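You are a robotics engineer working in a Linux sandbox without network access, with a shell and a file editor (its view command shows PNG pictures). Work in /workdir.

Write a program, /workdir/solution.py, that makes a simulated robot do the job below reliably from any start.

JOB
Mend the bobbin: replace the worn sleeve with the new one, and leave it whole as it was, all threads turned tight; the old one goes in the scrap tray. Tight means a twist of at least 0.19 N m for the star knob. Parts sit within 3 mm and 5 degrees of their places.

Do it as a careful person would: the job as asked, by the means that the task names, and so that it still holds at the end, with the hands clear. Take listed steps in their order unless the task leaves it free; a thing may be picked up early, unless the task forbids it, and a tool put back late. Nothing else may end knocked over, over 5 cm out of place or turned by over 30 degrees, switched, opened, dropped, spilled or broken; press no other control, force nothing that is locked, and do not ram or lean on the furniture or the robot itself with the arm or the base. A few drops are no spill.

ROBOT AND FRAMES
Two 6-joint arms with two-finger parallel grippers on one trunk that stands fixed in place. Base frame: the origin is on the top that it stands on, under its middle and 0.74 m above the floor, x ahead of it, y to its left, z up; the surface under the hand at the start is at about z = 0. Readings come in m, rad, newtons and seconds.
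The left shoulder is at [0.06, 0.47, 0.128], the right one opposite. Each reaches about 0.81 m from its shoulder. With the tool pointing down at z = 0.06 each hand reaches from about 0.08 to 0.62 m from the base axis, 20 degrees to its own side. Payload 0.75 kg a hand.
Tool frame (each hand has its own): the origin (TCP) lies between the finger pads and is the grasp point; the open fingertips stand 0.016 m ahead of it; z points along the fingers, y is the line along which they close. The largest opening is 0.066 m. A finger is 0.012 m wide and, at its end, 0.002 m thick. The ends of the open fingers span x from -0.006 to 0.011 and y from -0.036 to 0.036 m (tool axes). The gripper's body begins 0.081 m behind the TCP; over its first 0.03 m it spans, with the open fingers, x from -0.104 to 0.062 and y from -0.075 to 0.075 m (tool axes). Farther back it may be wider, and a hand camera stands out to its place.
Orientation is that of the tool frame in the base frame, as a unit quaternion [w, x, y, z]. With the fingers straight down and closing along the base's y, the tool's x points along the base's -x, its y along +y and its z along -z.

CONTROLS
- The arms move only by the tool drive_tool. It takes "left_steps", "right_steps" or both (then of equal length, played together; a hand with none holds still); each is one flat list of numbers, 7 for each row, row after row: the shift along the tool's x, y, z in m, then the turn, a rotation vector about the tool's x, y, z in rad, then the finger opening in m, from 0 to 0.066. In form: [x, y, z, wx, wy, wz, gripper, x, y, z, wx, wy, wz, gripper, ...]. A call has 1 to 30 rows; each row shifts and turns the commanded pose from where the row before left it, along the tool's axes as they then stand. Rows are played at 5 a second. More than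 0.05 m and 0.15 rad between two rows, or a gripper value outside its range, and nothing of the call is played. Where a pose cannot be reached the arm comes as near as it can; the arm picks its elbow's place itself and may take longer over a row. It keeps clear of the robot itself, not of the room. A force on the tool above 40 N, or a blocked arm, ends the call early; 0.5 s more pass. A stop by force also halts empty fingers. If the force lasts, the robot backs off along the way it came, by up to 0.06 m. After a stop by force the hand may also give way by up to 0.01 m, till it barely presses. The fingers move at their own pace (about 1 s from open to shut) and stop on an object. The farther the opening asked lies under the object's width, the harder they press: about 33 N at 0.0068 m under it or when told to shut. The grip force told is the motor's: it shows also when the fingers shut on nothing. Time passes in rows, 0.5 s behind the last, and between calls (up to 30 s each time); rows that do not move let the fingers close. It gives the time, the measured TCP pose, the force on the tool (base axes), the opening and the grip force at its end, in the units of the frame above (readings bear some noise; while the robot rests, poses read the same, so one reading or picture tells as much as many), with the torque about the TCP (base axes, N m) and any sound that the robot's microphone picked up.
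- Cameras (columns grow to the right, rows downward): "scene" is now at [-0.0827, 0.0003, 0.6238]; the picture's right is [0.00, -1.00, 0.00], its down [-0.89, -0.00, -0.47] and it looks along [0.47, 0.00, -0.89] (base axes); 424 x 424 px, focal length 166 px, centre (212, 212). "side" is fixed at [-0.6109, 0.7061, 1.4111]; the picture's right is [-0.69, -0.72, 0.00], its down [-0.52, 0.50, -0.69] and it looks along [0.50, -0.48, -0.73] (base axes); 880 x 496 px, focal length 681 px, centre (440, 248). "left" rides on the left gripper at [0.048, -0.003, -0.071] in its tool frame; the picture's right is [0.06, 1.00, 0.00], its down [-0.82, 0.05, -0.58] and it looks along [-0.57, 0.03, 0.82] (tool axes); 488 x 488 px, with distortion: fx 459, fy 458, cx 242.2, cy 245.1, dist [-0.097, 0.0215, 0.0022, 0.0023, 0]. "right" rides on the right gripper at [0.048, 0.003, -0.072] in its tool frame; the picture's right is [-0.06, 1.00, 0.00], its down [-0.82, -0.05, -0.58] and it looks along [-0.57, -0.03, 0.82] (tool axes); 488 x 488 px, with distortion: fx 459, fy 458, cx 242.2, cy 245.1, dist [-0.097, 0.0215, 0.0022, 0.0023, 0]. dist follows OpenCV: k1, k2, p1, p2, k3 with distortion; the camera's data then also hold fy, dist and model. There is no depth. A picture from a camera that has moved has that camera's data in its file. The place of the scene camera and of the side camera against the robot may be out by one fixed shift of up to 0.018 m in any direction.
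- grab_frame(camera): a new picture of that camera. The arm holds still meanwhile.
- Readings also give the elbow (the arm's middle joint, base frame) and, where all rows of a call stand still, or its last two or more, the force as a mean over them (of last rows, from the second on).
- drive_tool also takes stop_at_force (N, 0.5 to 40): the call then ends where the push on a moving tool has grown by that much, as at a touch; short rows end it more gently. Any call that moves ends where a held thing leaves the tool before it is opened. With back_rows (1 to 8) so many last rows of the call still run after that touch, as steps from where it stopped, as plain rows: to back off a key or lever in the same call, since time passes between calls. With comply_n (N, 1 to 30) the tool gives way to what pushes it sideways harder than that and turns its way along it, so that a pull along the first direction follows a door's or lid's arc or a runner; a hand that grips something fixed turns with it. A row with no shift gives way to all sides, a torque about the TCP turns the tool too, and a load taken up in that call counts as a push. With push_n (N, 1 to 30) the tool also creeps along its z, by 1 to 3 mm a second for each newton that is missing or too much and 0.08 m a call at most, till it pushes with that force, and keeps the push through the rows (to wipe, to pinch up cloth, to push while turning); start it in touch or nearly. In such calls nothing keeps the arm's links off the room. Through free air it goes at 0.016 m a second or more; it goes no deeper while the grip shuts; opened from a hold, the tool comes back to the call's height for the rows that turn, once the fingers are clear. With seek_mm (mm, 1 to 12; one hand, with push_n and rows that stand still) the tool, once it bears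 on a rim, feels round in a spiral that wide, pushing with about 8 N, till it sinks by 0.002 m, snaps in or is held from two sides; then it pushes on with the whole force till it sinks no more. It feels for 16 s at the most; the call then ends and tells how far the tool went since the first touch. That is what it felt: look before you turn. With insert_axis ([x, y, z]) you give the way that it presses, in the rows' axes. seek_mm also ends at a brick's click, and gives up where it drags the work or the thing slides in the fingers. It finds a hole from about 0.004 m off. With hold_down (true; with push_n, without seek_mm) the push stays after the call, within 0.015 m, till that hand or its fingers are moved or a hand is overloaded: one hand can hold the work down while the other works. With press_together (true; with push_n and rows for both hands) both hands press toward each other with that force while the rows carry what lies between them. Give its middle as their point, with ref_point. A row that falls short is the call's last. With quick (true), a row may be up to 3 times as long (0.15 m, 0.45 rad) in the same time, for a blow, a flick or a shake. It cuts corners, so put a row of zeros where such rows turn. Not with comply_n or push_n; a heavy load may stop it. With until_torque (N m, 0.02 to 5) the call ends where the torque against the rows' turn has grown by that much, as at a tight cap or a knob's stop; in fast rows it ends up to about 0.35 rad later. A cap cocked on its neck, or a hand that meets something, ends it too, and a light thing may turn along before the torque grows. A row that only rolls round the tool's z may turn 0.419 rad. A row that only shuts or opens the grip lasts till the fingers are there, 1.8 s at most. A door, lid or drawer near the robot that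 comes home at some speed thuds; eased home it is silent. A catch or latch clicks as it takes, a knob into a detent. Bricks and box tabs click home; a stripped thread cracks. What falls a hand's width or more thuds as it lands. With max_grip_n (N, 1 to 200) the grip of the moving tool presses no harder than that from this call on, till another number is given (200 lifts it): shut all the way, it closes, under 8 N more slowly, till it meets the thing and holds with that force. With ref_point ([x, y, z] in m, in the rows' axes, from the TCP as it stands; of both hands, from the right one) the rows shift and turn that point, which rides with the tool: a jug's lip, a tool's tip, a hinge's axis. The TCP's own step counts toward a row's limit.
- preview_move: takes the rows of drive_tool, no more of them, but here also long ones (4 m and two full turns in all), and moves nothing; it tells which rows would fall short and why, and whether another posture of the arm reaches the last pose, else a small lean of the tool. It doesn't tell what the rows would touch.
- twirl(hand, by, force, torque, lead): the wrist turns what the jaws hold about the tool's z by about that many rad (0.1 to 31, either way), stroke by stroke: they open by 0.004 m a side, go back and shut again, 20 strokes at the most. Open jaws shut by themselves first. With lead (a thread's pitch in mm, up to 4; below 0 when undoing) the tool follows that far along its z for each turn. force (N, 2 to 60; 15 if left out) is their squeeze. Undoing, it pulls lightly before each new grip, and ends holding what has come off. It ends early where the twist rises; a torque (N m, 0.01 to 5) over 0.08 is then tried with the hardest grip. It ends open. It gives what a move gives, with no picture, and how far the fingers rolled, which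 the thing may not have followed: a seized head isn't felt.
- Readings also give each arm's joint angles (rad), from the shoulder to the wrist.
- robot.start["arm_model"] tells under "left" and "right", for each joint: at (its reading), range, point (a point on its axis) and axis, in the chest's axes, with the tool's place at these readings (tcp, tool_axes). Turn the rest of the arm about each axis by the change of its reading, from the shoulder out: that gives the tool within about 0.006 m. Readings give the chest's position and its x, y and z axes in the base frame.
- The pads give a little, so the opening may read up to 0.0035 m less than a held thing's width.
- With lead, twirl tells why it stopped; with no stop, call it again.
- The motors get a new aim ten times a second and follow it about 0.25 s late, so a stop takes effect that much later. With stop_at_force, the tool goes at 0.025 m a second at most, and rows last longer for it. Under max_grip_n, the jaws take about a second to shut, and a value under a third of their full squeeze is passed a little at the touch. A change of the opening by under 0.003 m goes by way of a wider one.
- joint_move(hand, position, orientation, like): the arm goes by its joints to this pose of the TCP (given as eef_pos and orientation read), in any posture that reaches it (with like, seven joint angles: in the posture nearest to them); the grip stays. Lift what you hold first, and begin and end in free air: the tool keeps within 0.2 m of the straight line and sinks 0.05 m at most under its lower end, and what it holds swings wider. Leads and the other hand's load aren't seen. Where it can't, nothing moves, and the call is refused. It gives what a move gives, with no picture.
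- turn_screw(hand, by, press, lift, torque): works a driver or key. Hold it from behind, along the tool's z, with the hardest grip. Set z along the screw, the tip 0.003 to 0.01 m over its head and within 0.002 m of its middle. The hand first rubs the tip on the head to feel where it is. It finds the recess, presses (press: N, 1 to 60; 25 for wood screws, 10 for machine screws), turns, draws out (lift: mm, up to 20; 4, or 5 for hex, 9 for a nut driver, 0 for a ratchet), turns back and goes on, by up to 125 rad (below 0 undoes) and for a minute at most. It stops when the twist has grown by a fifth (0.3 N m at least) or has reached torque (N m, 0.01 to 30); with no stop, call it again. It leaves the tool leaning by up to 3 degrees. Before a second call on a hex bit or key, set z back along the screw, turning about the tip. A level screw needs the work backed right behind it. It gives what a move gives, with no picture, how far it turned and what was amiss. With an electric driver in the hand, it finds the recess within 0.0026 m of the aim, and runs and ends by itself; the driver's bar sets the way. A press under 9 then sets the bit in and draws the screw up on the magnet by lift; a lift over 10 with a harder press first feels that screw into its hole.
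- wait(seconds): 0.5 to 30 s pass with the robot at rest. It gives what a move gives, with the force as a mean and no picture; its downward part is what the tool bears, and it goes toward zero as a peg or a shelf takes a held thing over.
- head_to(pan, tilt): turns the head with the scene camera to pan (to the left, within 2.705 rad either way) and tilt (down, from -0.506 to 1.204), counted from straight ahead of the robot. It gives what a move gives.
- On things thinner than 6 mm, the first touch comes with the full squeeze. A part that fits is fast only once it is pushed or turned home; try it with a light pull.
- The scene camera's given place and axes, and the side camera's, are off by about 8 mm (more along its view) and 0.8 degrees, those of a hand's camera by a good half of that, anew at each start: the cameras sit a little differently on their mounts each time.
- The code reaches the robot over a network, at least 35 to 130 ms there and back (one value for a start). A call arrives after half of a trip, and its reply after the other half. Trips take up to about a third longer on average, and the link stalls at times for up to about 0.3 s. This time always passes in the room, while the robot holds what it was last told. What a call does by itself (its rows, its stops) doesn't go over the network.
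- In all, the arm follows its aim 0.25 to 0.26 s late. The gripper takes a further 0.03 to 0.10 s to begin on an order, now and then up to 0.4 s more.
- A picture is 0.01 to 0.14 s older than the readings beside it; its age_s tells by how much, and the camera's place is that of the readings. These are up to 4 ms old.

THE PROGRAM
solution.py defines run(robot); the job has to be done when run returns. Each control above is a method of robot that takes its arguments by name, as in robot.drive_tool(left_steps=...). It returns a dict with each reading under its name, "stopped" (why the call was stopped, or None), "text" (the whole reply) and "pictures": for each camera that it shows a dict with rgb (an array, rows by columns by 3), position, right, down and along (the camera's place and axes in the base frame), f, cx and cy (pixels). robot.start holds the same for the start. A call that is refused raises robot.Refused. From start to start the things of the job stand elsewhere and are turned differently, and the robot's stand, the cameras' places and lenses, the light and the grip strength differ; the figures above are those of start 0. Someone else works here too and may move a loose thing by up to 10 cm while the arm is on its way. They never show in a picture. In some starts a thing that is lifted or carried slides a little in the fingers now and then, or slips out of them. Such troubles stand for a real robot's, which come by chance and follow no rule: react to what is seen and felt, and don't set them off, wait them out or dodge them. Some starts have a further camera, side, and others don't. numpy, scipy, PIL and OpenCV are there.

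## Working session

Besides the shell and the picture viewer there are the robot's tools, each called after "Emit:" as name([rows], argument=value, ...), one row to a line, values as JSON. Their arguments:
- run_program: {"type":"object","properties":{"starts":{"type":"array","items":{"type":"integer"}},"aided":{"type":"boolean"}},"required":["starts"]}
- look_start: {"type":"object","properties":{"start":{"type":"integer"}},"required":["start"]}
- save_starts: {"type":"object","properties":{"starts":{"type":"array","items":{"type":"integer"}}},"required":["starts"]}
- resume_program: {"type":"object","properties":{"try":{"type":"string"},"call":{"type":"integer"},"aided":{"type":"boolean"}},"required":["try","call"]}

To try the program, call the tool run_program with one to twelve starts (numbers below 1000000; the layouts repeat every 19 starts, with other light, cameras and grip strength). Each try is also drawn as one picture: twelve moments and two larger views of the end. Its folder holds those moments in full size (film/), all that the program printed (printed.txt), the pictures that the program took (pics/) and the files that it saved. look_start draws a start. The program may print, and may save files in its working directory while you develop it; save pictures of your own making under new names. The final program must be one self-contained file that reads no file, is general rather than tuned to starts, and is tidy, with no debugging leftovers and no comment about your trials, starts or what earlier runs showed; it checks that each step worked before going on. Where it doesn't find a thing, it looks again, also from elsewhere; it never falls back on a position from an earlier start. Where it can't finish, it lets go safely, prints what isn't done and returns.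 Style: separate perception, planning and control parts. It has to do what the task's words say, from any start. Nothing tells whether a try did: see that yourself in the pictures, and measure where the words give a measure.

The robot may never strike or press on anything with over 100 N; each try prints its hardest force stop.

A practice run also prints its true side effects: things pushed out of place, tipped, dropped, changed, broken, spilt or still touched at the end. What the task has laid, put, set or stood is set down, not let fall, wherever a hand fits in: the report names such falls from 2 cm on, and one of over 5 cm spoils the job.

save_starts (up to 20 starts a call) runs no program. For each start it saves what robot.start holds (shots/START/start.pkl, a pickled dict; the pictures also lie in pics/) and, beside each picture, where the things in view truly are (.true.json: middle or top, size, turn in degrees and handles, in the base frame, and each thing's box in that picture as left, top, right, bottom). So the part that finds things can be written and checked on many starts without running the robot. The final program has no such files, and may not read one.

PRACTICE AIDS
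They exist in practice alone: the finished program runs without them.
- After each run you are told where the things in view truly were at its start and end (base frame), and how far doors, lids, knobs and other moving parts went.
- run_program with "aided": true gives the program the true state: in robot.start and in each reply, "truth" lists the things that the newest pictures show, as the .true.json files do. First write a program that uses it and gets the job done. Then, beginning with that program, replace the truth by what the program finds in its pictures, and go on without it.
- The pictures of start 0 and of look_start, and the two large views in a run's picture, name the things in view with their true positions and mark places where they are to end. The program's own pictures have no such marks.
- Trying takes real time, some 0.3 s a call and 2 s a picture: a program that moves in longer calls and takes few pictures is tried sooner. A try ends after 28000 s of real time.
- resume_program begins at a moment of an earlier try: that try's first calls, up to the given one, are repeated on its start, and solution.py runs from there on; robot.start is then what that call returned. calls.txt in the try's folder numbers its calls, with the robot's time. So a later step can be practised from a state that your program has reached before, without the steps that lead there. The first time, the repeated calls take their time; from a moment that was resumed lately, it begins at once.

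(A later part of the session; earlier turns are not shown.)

View /workdir/pics/m.png

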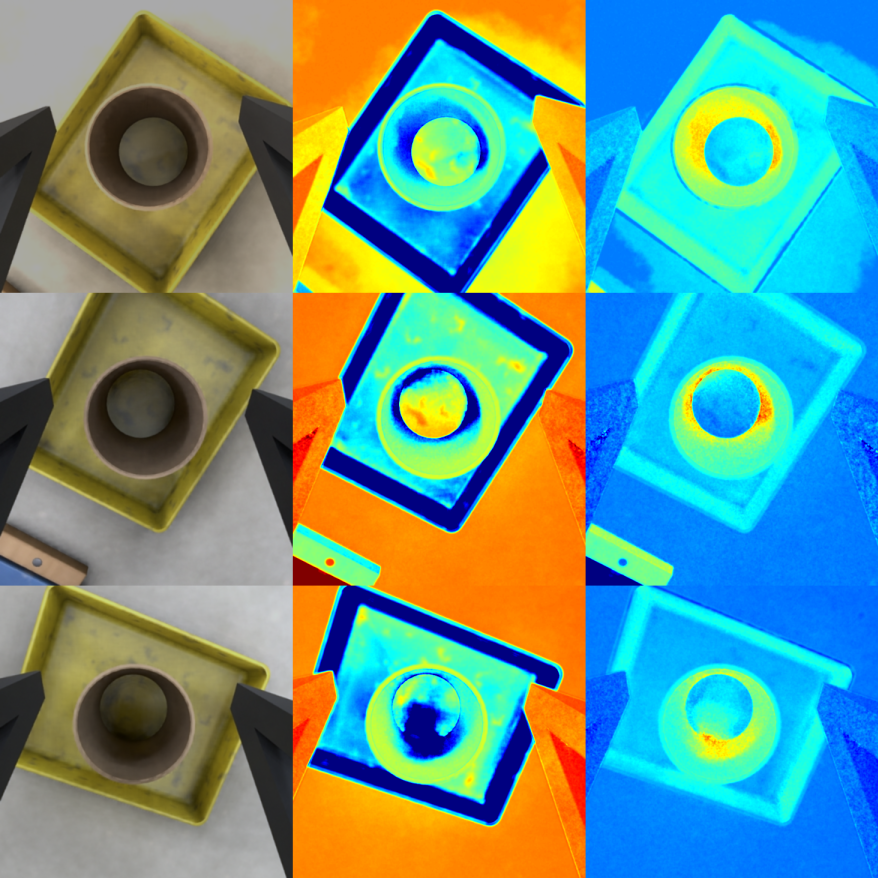

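```bash
cd /workdir; ls; ls runs | tail -5; wc -l dev/parts/*.py; cat dev/parts/p6_job.py
```

```text
dev
pics
runs
shots
solution.py
start0
024_start19
024_start20
024_start21
025_start100
025_start101
  165 dev/parts/p0_base.py
  351 dev/parts/p1_vision.py
  165 dev/parts/p2_belief.py
  117 dev/parts/p3_survey.py
  247 dev/parts/p4_plan.py
  168 dev/parts/p5_control.py
  567 dev/parts/p6_job.py
 1780 total
# =================================================================================================
# Skills: looking for things and handling them
# =================================================================================================

class Scout:
    """Takes the cameras to where they can see, and finds what is lost."""

    SCENE_SLACK = doubt(0.002, 0.002, 1, 1)

    def __init__(self, robot, belief, planner, arms):
        self.robot, self.belief, self.planner, self.arms = robot, belief, planner, arms
        self.studied = set()

    def nearest_arms(self, place):
        return sorted(self.arms.values(), key=lambda arm: np.linalg.norm(arm.chain.shoulder - place))

    def travel(self, arm, goal):
        """Only one arm works at a time."""
        self.arms[HANDS[arm.hand == 'left']].park()
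        arm.travel(goal)

    def whole(self, name):
        """The parts that are looked for together with a thing."""
        return [name] + (self.belief.children(name) if name == 'stand' else [])

    def scene(self):
        view = View(self.robot.grab_frame(camera='scene')['pictures']['scene'], 'scene')
        return Survey(view, self.belief.pose('scene eye'), self.planner.known_balls(HANDS))

    def see(self, arm, name):
        """Corrects a thing's pose from the hand's camera. A loose thing that is not there is lost."""
        if name == 'stand' or self.belief.parent[name] == 'stand':
            self.belief.loosen('stand', doubt(4e-4, 1e-5, 0.02, 0.4))
            if not self.belief.observe(arm.look(), *self.whole('stand'), jump=doubt(0.004, 0.002, 0.5, 2)):
                raise Trouble('the bobbin does not look as expected')
            return
        pose = self.belief.pose(name)
        self.belief.loosen(name, level_doubt(name, pose, 5e-4, 1e-5, 0.02, 3))
        if not self.belief.observe(arm.look(), name, jump=level_doubt(name, pose, 0.01, 0.001, 0.5, 15)):
            self.belief.forget(name)
            raise Trouble(f'the {TITLE[name]} is not where it was')

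    def beside_bobbin(self, arm, turn, height):
        """Takes the hand's camera to where it sees the bobbin from above and from one side."""
        stand = self.belief.pose('stand')
        away = stand[:3, 3] - arm.chain.shoulder
        poses = [headed(stand, np.arctan2(away[1], away[0]) + turn + aside) @ shift(x=-0.03) @ grip_pose(height, tilt)
                 for tilt in (0, 15, -15) for aside in (0, 0.5, -0.5)]
        pose = next((pose for pose in poses if self.planner.ease(arm.hand, [pose]) > 0.3), None)
        if pose is not None:
            self.travel(arm, pose)
        return pose is not None

    def study_bobbin(self, arm):
        """Looks at the bobbin from three sides, once for each arm. That also shows up the arm's errors."""
        if arm.hand not in self.studied:
            for turn, height in ((0, 0.215), (2, 0.2), (-2, 0.2)):
                if self.beside_bobbin(arm, turn, height):
                    self.see(arm, 'stand')
            self.studied.add(arm.hand)

    def suppose(self, name, pose, spread):
        """Puts a thing into the belief. The bobbin is whole when it is first found."""
        self.belief.place(name, pose, level_doubt(name, pose, *spread))
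        if name == 'stand':
            self.mount('worn', COLLAR_TOP, 3e-4)
            self.mount('knob', DRUM_TOP, 5e-4, 0, 15)

    def mount(self, name, height, height_doubt, angle=0.0, angle_doubt=1):
        """Takes a thing to sit on the bobbin's axis."""
        self.belief.place(name, shift(z=height) @ spin(angle), doubt(3e-4, height_doubt, 0.2, angle_doubt), 'stand')

    def guesses(self, survey, name):
        """Where a thing may be, the nearest to where it was last seen first."""
        poses = [pose for pose in survey.guesses(name) if not survey.on_leaflet(pose, self.planner.leaflet)]
        if name in self.belief.last_seen:
            poses.sort(key=lambda pose: np.linalg.norm(pose[:2, 3] - self.belief.last_seen[name][:2]))
        return poses[:4]

    def spot(self, survey, name):
        """Takes a thing to stand upright where the scene camera sees it."""
        for pose in self.guesses(survey, name):
            self.suppose(name, pose, (0.02, 0.0007, 0.15, 5))
            if self.belief.observe(survey.view, *self.whole(name), least=0.5, slack=self.SCENE_SLACK):
                return True
            self.belief.forget(name, note=False)
        return False

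    def identify(self, view, name, guess):
        """Tries each way in which the thing may rest near a guess, and keeps the one that fits best."""
        trials = []
        for rest in resting_poses(name):
            pose = guess @ shift(z=self.planner.floor(guess[:3, 3])) @ rest
            self.suppose(name, pose, (0.012, 0.002, 2, 12))
            fit = self.belief.match(view, self.whole(name), doubt(2e-4, 2e-4, 0.1, 0.2))
            if fit and fit.support > 0.42:
                trials.append((fit.merit, pose))
        if trials:
            self.suppose(name, max(trials, key=lambda trial: trial[0])[1], (0.012, 0.002, 2, 12))
            return self.belief.observe(view, *self.whole(name))
        self.belief.forget(name, note=False)
        return False

    def inspect(self, name, place):
        """Looks down on a place with a free hand's camera. Tells whether the thing was found."""
        for arm in self.nearest_arms(place):
            pose = None if arm.load() else self.planner.vantage(arm.hand, place)
            if pose is not None:
                self.travel(arm, pose)
                view, eye = arm.look(), arm.hand + ' eye'
                view.hide_fingers(self.belief.pose(arm.hand, eye), self.belief.opening[arm.hand])
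                survey = Survey(view, self.belief.pose(eye), self.planner.known_balls(()))
                return any(self.identify(view, name, guess) for guess in self.guesses(survey, name))
        return False

    def fell_back(self, name):
        """Whether a thing that was lost over the bobbin has come to sit on it."""
        stand = self.belief.pose('stand')[:3, 3]
        if np.linalg.norm((self.belief.last_seen.get(name, stand + 1) - stand)[:2]) > 0.03:
            return False
        arm = next(arm for arm in self.nearest_arms(stand) if not arm.load())
        if not self.beside_bobbin(arm, 0, 0.25):
            return False
        self.see(arm, 'stand')
        view = arm.look()
        for height in (THREAD_START,) if name == 'knob' else (COLLAR_TOP, 0.06, 0.09, 0.11):
            self.mount(name, height, 0.003 if name == 'knob' else 0.01, 0, 15)
            if self.belief.observe(view, name, least=0.5):
                return True
        self.belief.forget(name, note=False)
        return False

    def find(self, name):
        """Looks for a thing with the scene camera, then place by place with the hands' cameras."""
        if name not in ('stand', 'tray') and self.fell_back(name):
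            return
        for arm in self.arms.values():
            arm.park()
        survey = self.scene()
        if name in ('stand', 'tray') and self.spot(survey, name):
            return
        hint = self.belief.last_seen.get(name, np.array([0.22, 0, 0]))
        grid = [np.array([x, y, 0]) for x in (0.1, 0.26, 0.42) for y in np.arange(-0.45, 0.4, 0.16)]
        places = [pose[:3, 3] for pose in self.guesses(survey, name)] + [hint]
        for place in places + sorted(grid, key=lambda point: np.linalg.norm((point - hint)[:2])):
            if self.inspect(name, place):
                return
        raise Trouble(f'the {TITLE[name]} is nowhere to be seen')


class Handler:
    """Picks things up, carries them and sets them down."""

    # A sleeve that is squeezed goes oval and binds on the drum.
    GRIP_FORCE = {'knob': 25, 'worn': 7, 'new': 7}
    GRIP_WIDTH = {'knob': (0.033, 0.058), 'worn': (0.045, 0.059), 'new': (0.045, 0.059)}

    def __init__(self, belief, planner, arms, scout):
        self.belief, self.planner, self.arms, self.scout = belief, planner, arms, scout

    def holder(self, name):
        return self.arms.get(self.belief.parent.get(name))

    def height(self, name):
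        return self.belief.pose(name, 'stand')[2, 3]

    def off_axis(self, name):
        return np.hypot(*self.belief.pose(name, 'stand')[:2, 3])

    def tool_for(self, name, pose):
        """The tool pose that puts the held thing at a pose."""
        return pose @ inv(self.belief.local[name])

    def on_axis(self, name, height):
        """The tool pose that puts the held thing on the bobbin's axis at a height, turned as it is."""
        goal = self.belief.pose('stand') @ shift(z=height)
        return self.tool_for(name, goal @ spin(heading(inv(goal) @ self.belief.pose(name))))

    def close_on(self, arm, name):
        low, high = self.GRIP_WIDTH[name]
        if not low < arm.fingers(0, self.GRIP_FORCE[name]) < high:
            raise Trouble(f'the grip on the {TITLE[name]} failed')

    def hold(self, arm, name):
        self.belief.attach(name, arm.hand, doubt(0.001, 5e-4, 0.5, 4))
        self.check_hold(arm)

    def check_hold(self, arm):
        """Measures how the load lies in the hand, and gives it up as lost if it is gone."""
        name, view = arm.load(), arm.look()
        self.belief.loosen(name, 0.3 * self.belief.grip_play(name))
        if arm.reading('opening') > self.GRIP_WIDTH[name][0]:
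            for scale in (9, 60):
                if self.belief.observe(view, name, jump=scale * self.belief.grip_play(name), least=0.3):
                    return view
        self.belief.forget(name)
        raise Trouble(f'the {TITLE[name]} slipped out of the fingers')

    def watch(self, arm):
        """Measures the load and the bobbin under it in one view."""
        name, view = arm.load(), self.check_hold(arm)
        self.belief.loosen('stand', doubt(3e-4, 1e-5, 0.02, 0.3))
        self.belief.observe(view, *self.scout.whole('stand'))
        overlap = DRUM_TOP - self.height(name)
        if name != 'knob' and overlap > 0.006 and self.off_axis(name) < min(0.004 + overlap / 2, 0.025):
            ends = np.outer([0, min(overlap, SLEEVE_H)], UP)
            self.belief.require(name, 'stand', lambda pose: apply(pose, ends)[:, :2].ravel(), [3e-4] * 4)

    def take(self, arm, name, grip):
        """Comes down on a thing, looking on the way, grips it and lifts it."""
        on_bobbin = self.belief.parent[name] == 'stand'
        self.scout.travel(arm, self.planner.approach(name, grip, 0.075))
        self.scout.see(arm, name)
        arm.settle(self.planner.approach(name, grip, 0.045), 0.002)
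        self.scout.see(arm, name)
        arm.settle(self.planner.approach(name, grip, 0.036))
        arm.settle(self.planner.approach(name, grip, 0), 0.0015)
        self.scout.see(arm, name)
        self.close_on(arm, name)
        self.hold(arm, name)
        if on_bobbin:
            self.draw_off(arm)
        else:
            arm.rise(arm.pose()[2, 3] + 0.03)
            self.check_hold(arm)

    def draw_off(self, arm):
        """Raises the load along the bobbin's axis until it is clear of the stud."""
        name = arm.load()
        for _ in range(12):
            height = self.height(name)
            if height > STUD_TOP + 0.008 or self.off_axis(name) > 0.03:
                return
            arm.expect_free(arm.slide(self.on_axis(name, min(height + 0.025, STUD_TOP + 0.016)),
                                      free=False, pace=0.005))
            self.watch(arm)
        raise Trouble(f'the {TITLE[name]} does not come off')

    def carry(self, arm, goal, heights, ignore=()):
        """Brings the load to the first of some heights over a goal. Returns the goal as it is turned."""
        name = arm.load()
        self.draw_off(arm)
        _, goal = self.planner.turn_to_suit(arm.hand, goal, inv(self.belief.local[name]), heights, ignore)
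        if goal is None:
            raise Trouble(f'the {arm.hand} hand has no room')
        self.scout.travel(arm, self.tool_for(name, goal @ shift(z=heights[0])))
        return goal

    def set_down(self, arm, spot):
        """Lowers the load on to a spot under it until the arm lags, lets go and looks at it."""
        name = arm.load()
        self.check_hold(arm)
        arm.settle(self.tool_for(name, spot @ shift(z=0.01)), 0.002, 0.002)
        self.check_hold(arm)
        for depth in (0.003, 0.007, 0.011):
            arm.slide(self.tool_for(name, spot @ shift(z=-depth)), free=False, pace=0.003)
            self.check_hold(arm)
            if self.belief.pose(name)[2, 3] > spot[2, 3] - depth + 0.0015:
                break
        pose = self.belief.pose(name)
        self.belief.place(name, shift(*pose[:2, 3], spot[2, 3]) @ spin(heading(pose)), doubt(0.004, 7e-4, 0.3, 5))
        arm.fingers(WIDE_OPEN)
        arm.rise(arm.pose()[2, 3] + 0.06)
        self.scout.see(arm, name)

    def set_aside(self, arm, hands):
        """Leaves the load on the table where these hands reach it."""
        name = arm.load()
        for spot in self.planner.free_spots(hands, name):
            if self.planner.turn_to_suit(arm.hand, spot, inv(self.belief.local[name]), SET_DOWN)[0] > 0.3:
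                return self.set_down(arm, self.carry(arm, spot, SET_DOWN))
        raise Trouble(f'there is no room for the {TITLE[name]}')

    def plan_fetch(self, name, goal, heights, ignore):
        """The arm and the grip that best take a thing to a goal, or None."""
        best = 0, None
        for arm in self.scout.nearest_arms(goal[:3, 3] / 2 + self.belief.pose(name)[:3, 3] / 2):
            rating, grip = self.planner.choose_grip(arm.hand, name, goal, heights, ignore)
            if rating > best[0] * 1.2:
                best = rating, (arm, grip)
        return best[1]

    def fetch(self, name, target, floor, heights):
        """Gets a thing into a hand that can bring it to a target, passing it on by the table if need be."""
        goal, ignore = self.belief.pose(target) @ shift(z=floor), (target, *self.belief.children(target))
        arm = self.holder(name)
        if arm and self.planner.turn_to_suit(arm.hand, goal, inv(self.belief.local[name]), heights, ignore)[0] > 0:
            return arm
        plan = None if arm else self.plan_fetch(name, goal, heights, ignore)
        if plan is None:
            if not arm:
                plans = (self.plan_fetch(name, spot, SET_DOWN, ()) for spot in self.planner.free_spots(HANDS, name)[:3])
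                arm, grip = next(filter(None, plans), (None, None))
                if not arm:
                    raise Trouble(f'no hand reaches the {TITLE[name]}')
                self.take(arm, name, grip)
            self.set_aside(arm, HANDS)
            plan = self.plan_fetch(name, goal, heights, ignore)
        if plan is None:
            raise Trouble(f'no hand can bring the {TITLE[name]} to the {TITLE[target]}')
        if target == 'stand' or self.belief.parent[name] == 'stand':
            self.scout.study_bobbin(plan[0])
        self.take(plan[0], name, plan[1])
        return plan[0]

    def enter(self, arm, mouth, depth):
        """Feeds the load over a mouth on the bobbin's axis. It sinks only while it is within a funnel."""
        name = arm.load()
        for gap in (0.026, 0.018):
            self.watch(arm)
            arm.expect_free(arm.slide(self.on_axis(name, mouth + gap)))
        arm.expect_free(arm.slide(shift(z=-0.006) @ arm.pose()))
        lowest, stalls = np.inf, 0
        for _ in range(30):
            self.watch(arm)
            pose = self.belief.pose(name, 'stand')
            x, y, height = pose[:3, 3]
            if height < mouth - depth:
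                return
            if height < lowest - 0.001:
                lowest, stalls = height, 0
            if stalls > 3 or lean(pose) > 0.06:
                break
            sinks = height < mouth or np.hypot(x, y) < 0.0009 + 0.25 * max(0, height - mouth - 0.003)
            stalls += sinks and height < mouth + 0.002
            arm.nudge(-self.belief.pose('stand')[:3, :3] @ [0.7 * x, 0.7 * y, 0.0025 * sinks])
        raise Trouble(f'the {TITLE[name]} does not go on to the bobbin')

    def lower(self, arm, heights, lag):
        """Lowers the load along the bobbin's axis, with no more push than the soft arm's lag gives."""
        name = arm.load()
        for height in heights:
            for _ in range(3):
                arm.expect_free(arm.slide(self.on_axis(name, height), free=False, pace=0.004))
                self.watch(arm)
                if self.height(name) < height + lag:
                    break
            else:
                raise Trouble(f'the {TITLE[name]} catches on the bobbin')

    def leave_on_bobbin(self, arm):
        """Lets go of the load on the bobbin's axis, rises and looks at it."""
        name = arm.load()
        pose = self.belief.pose(name, 'stand')
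        self.scout.mount(name, pose[2, 3], 0.002, heading(pose), 5)
        arm.fingers(WIDE_OPEN)
        arm.rise(arm.pose()[2, 3] + 0.05)
        view = arm.look()
        self.belief.observe(view, *self.scout.whole('stand'))
        if not self.belief.observe(view, name, jump=doubt(5e-4, 0.008, 1, 15)):
            self.belief.forget(name)
            raise Trouble(f'the {TITLE[name]} did not stay on the bobbin')


class Turner:
    """Turns the knob on its stud, stroke by stroke, and watches it rise or sink."""

    GRIP = spin(np.pi / 6) @ grip_pose(GRIPS['knob'][0])
    ROLL_END = 2.8
    # The motor's torque at which the knob is tight. It includes the wrist's own friction.
    TIGHT_TWIST = 0.5

    def __init__(self, belief, planner, scout, handler):
        self.belief, self.planner, self.scout, self.handler = belief, planner, scout, handler

    def over_knob(self, arm, height=0.0):
        """The tool pose on the stud's axis for a grip on the knob, with the roll as it is."""
        goal = self.belief.pose('stand') @ shift(z=self.handler.height('knob') + height) @ self.GRIP
        return goal @ spin(heading(inv(goal) @ arm.pose()))

    def reach(self):
        """Brings the open fingers of the nearer hand round the knob."""
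        arm = self.scout.nearest_arms(self.belief.pose('stand')[:3, 3])[0]
        self.scout.study_bobbin(arm)
        self.scout.travel(arm, self.over_knob(arm, 0.05))
        self.scout.see(arm, 'knob')
        arm.settle(self.over_knob(arm, 0.035), 0.0015)
        arm.settle(self.over_knob(arm), 0.002)
        self.scout.see(arm, 'knob')
        return arm

    def grip(self, arm, side):
        """Winds the open hand back towards one end of its roll and shuts it on two opposite lobes."""
        phase = heading(self.belief.pose('knob', arm.hand) @ self.GRIP)
        spare = (side * (side * self.ROLL_END - arm.rolled() - phase)) % (np.pi / 3)
        arm.expect_free(arm.roll(side * (self.ROLL_END - spare)))
        arm.settle(self.over_knob(arm))
        self.handler.close_on(arm, 'knob')
        return arm.rolled()

    def release(self, arm, gripped_at):
        """Opens the fingers after a stroke. Returns how much the knob rose."""
        before, turned = self.belief.local['knob'], arm.rolled() - gripped_at
        arm.fingers(WIDE_OPEN)
        height = np.clip(before[2, 3] - turned / 2 / np.pi * PITCH, DRUM_TOP, THREAD_START + 0.001)
        self.scout.mount('knob', height, 0.001, heading(before) - turned, 10)
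        self.scout.see(arm, 'knob')
        return self.handler.height('knob') - before[2, 3]

    def unscrew(self):
        """Turns the knob until it rises no more, and takes it off."""
        arm = self.reach()
        for _ in range(16):
            gripped_at = self.grip(arm, 1)
            arm.roll(-self.ROLL_END)
            if self.release(arm, gripped_at) < 0.0004 and self.handler.height('knob') > THREAD_START - 0.0015:
                break
        else:
            raise Trouble('the star knob does not come loose')
        self.grip(arm, -1)
        self.handler.hold(arm, 'knob')
        self.handler.draw_off(arm)

    def tighten(self, arm):
        """One stroke: briskly while the seat is far, then in small steps. Tells whether it ended tight."""
        free_turn = (self.handler.height('knob') - DRUM_TOP - 0.001) / PITCH * 2 * np.pi
        stiff = free_turn > 0.3 and arm.roll(min(arm.rolled() + free_turn, self.ROLL_END), until_torque=0.35)
        angle = arm.command[5] * arm.roll_sign()
        while arm.twist() < self.TIGHT_TWIST and angle < self.ROLL_END - 0.01:
            angle = min(angle + (0.03 if stiff or arm.twist() > 0.17 else 0.2), self.ROLL_END)
            arm.expect_free(arm.roll(angle, pace=0.13))
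        return arm.twist() >= self.TIGHT_TWIST

    def screw_down(self):
        """Turns the knob down until it is tight. Tells whether it is then on its seat."""
        arm, idle = self.reach(), 0
        while idle < 4:
            gripped_at = self.grip(arm, -1)
            arm.slide(shift(z=-0.002) @ arm.pose(), free=False)
            tight = self.tighten(arm)
            idle += self.release(arm, gripped_at) > -0.0005
            if tight:
                arm.rise(arm.pose()[2, 3] + 0.04)
                self.scout.see(arm, 'knob')
                return self.handler.height('knob') < DRUM_TOP + 0.0015
        return False


# =================================================================================================
# The job
# =================================================================================================

class Job:
    """Takes the next step that the believed state calls for, until none is left."""

    def __init__(self, robot):
        self.robot = robot
        self.belief = Belief(robot.start)
        self.planner = Planner(self.belief)
        self.arms = {hand: Arm(robot, self.belief, self.planner, hand) for hand in HANDS}
        self.scout = Scout(robot, self.belief, self.planner, self.arms)
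        self.handler = Handler(self.belief, self.planner, self.arms, self.scout)
        self.turner = Turner(self.belief, self.planner, self.scout, self.handler)
        self.ready = self.tight = False

    def prepare(self):
        """Clears the view, learns where each hand's camera sits from its fingers, and surveys the table."""
        first = View(self.robot.start['pictures']['scene'], 'scene')
        self.planner.leaflet = Survey(first, self.belief.pose('scene eye')).leaflet()
        for arm in self.arms.values():
            arm.rise(0.32)
            arm.park()
            arm.anchor()
            for width in (0.012, WIDE_OPEN):
                arm.fingers(width)
                self.belief.observe(arm.look(), arm.hand, slack=doubt(5e-4, 7e-4, 0.3, 0.3))
        survey = self.scout.scene()
        self.planner.leaflet = survey.leaflet()
        for name in ('stand', 'tray', 'new'):
            self.scout.spot(survey, name)
        self.ready = True

    def put_knob_aside(self):
        arm = self.handler.holder('knob')
        self.handler.set_aside(arm, [arm.hand])

    def scrap_worn(self):
        arm = self.handler.fetch('worn', 'tray', TRAY_FLOOR, SET_DOWN)
        spot = self.handler.carry(arm, self.belief.pose('tray') @ shift(z=TRAY_FLOOR), SET_DOWN, ('tray',))
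        self.handler.check_hold(arm)
        self.scout.see(arm, 'tray')
        self.handler.set_down(arm, shift(*self.belief.pose('tray')[:2, 3], TRAY_FLOOR) @ spin(heading(spot)))
        self.scout.see(arm, 'tray')
        if (abs(self.belief.pose('worn', 'tray')[:2, 3]) > np.array(TRAY[:2]) - SLEEVE_R).any():
            raise Trouble('the worn sleeve is not in the tray')
        self.belief.attach('worn', 'tray', doubt(0.001, 1e-4, 0.1, 1))

    def bring_to_bobbin(self, name, seat):
        heights = (STUD_TOP + 0.03, seat)
        arm = self.handler.fetch(name, 'stand', 0, heights)
        self.handler.carry(arm, self.belief.pose('stand'), heights, self.scout.whole('stand'))
        return arm

    def fit_new(self):
        arm = self.bring_to_bobbin('new', COLLAR_TOP)
        self.handler.enter(arm, DRUM_TOP, 0.007)
        self.handler.lower(arm, np.linspace(DRUM_TOP - 0.018, COLLAR_TOP - 0.003, 7), 0.006)
        self.handler.leave_on_bobbin(arm)

    def place_knob(self):
        arm = self.bring_to_bobbin('knob', THREAD_START)
        self.handler.enter(arm, STUD_TOP, 0.0035)
        self.handler.leave_on_bobbin(arm)

    def fasten_knob(self):
        self.tight = self.turner.screw_down()
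        if not self.tight:
            self.turner.unscrew()
            raise Trouble('the star knob did not run down its thread')

    def undone(self):
        """The parts of the job that are still to do, each with its step."""
        parent = self.belief.parent.get
        seated = parent('new') == 'stand' and self.handler.height('new') < COLLAR_TOP + 0.002
        steps = [('survey the table', self.prepare, not self.ready)]
        steps += [(f'find the {TITLE[name]}', partial(self.scout.find, name), name not in self.belief.local)
                  for name in TITLE]
        steps += [('unscrew the star knob', self.turner.unscrew, parent('knob') == 'stand' and not seated),
                  ('put the star knob aside', self.put_knob_aside, parent('knob') in HANDS and not seated),
                  ('put the worn sleeve in the tray', self.scrap_worn, parent('worn') != 'tray'),
                  ('fit the new sleeve', self.fit_new, not seated),
                  ('put the star knob back', self.place_knob, parent('knob') != 'stand'),
                  ('tighten the star knob', self.fasten_knob, not self.tight)]
        return [(title, step) for title, step, needed in steps if needed]

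    def recover(self):
        """Finds out what the hands still hold; an empty hand opens and rises clear."""
        for arm in self.arms.values():
            with suppress(Trouble, self.robot.Refused):
                if arm.load():
                    self.handler.check_hold(arm)
            with suppress(Trouble, self.robot.Refused):
                if not arm.load():
                    arm.fingers(WIDE_OPEN)
                    arm.rise(0.2)

    def mend(self):
        troubles = Counter()
        for _ in range(60):
            if not self.undone():
                return
            title, step = self.undone()[0]
            try:
                step()
            except (Trouble, self.robot.Refused) as trouble:
                print(f'Could not {title} this time: {trouble}')
                troubles[title] += 1
                self.recover()
                if troubles[title] > (1 if title.startswith('find') else 8):
                    return

    def leave(self):
        """Sets down whatever is still held, and takes the hands clear."""
        for arm in self.arms.values():
            with suppress(Trouble, self.robot.Refused):
                if arm.load():
                    self.handler.set_aside(arm, [arm.hand])
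            with suppress(Trouble, self.robot.Refused):
                arm.park()


def run(robot):
    job = Job(robot)
    job.mend()
    job.leave()
    undone = [title for title, _ in job.undone()]
    print('Not done: ' + ', '.join(undone) + '.' if undone else 'The bobbin is mended.')
```

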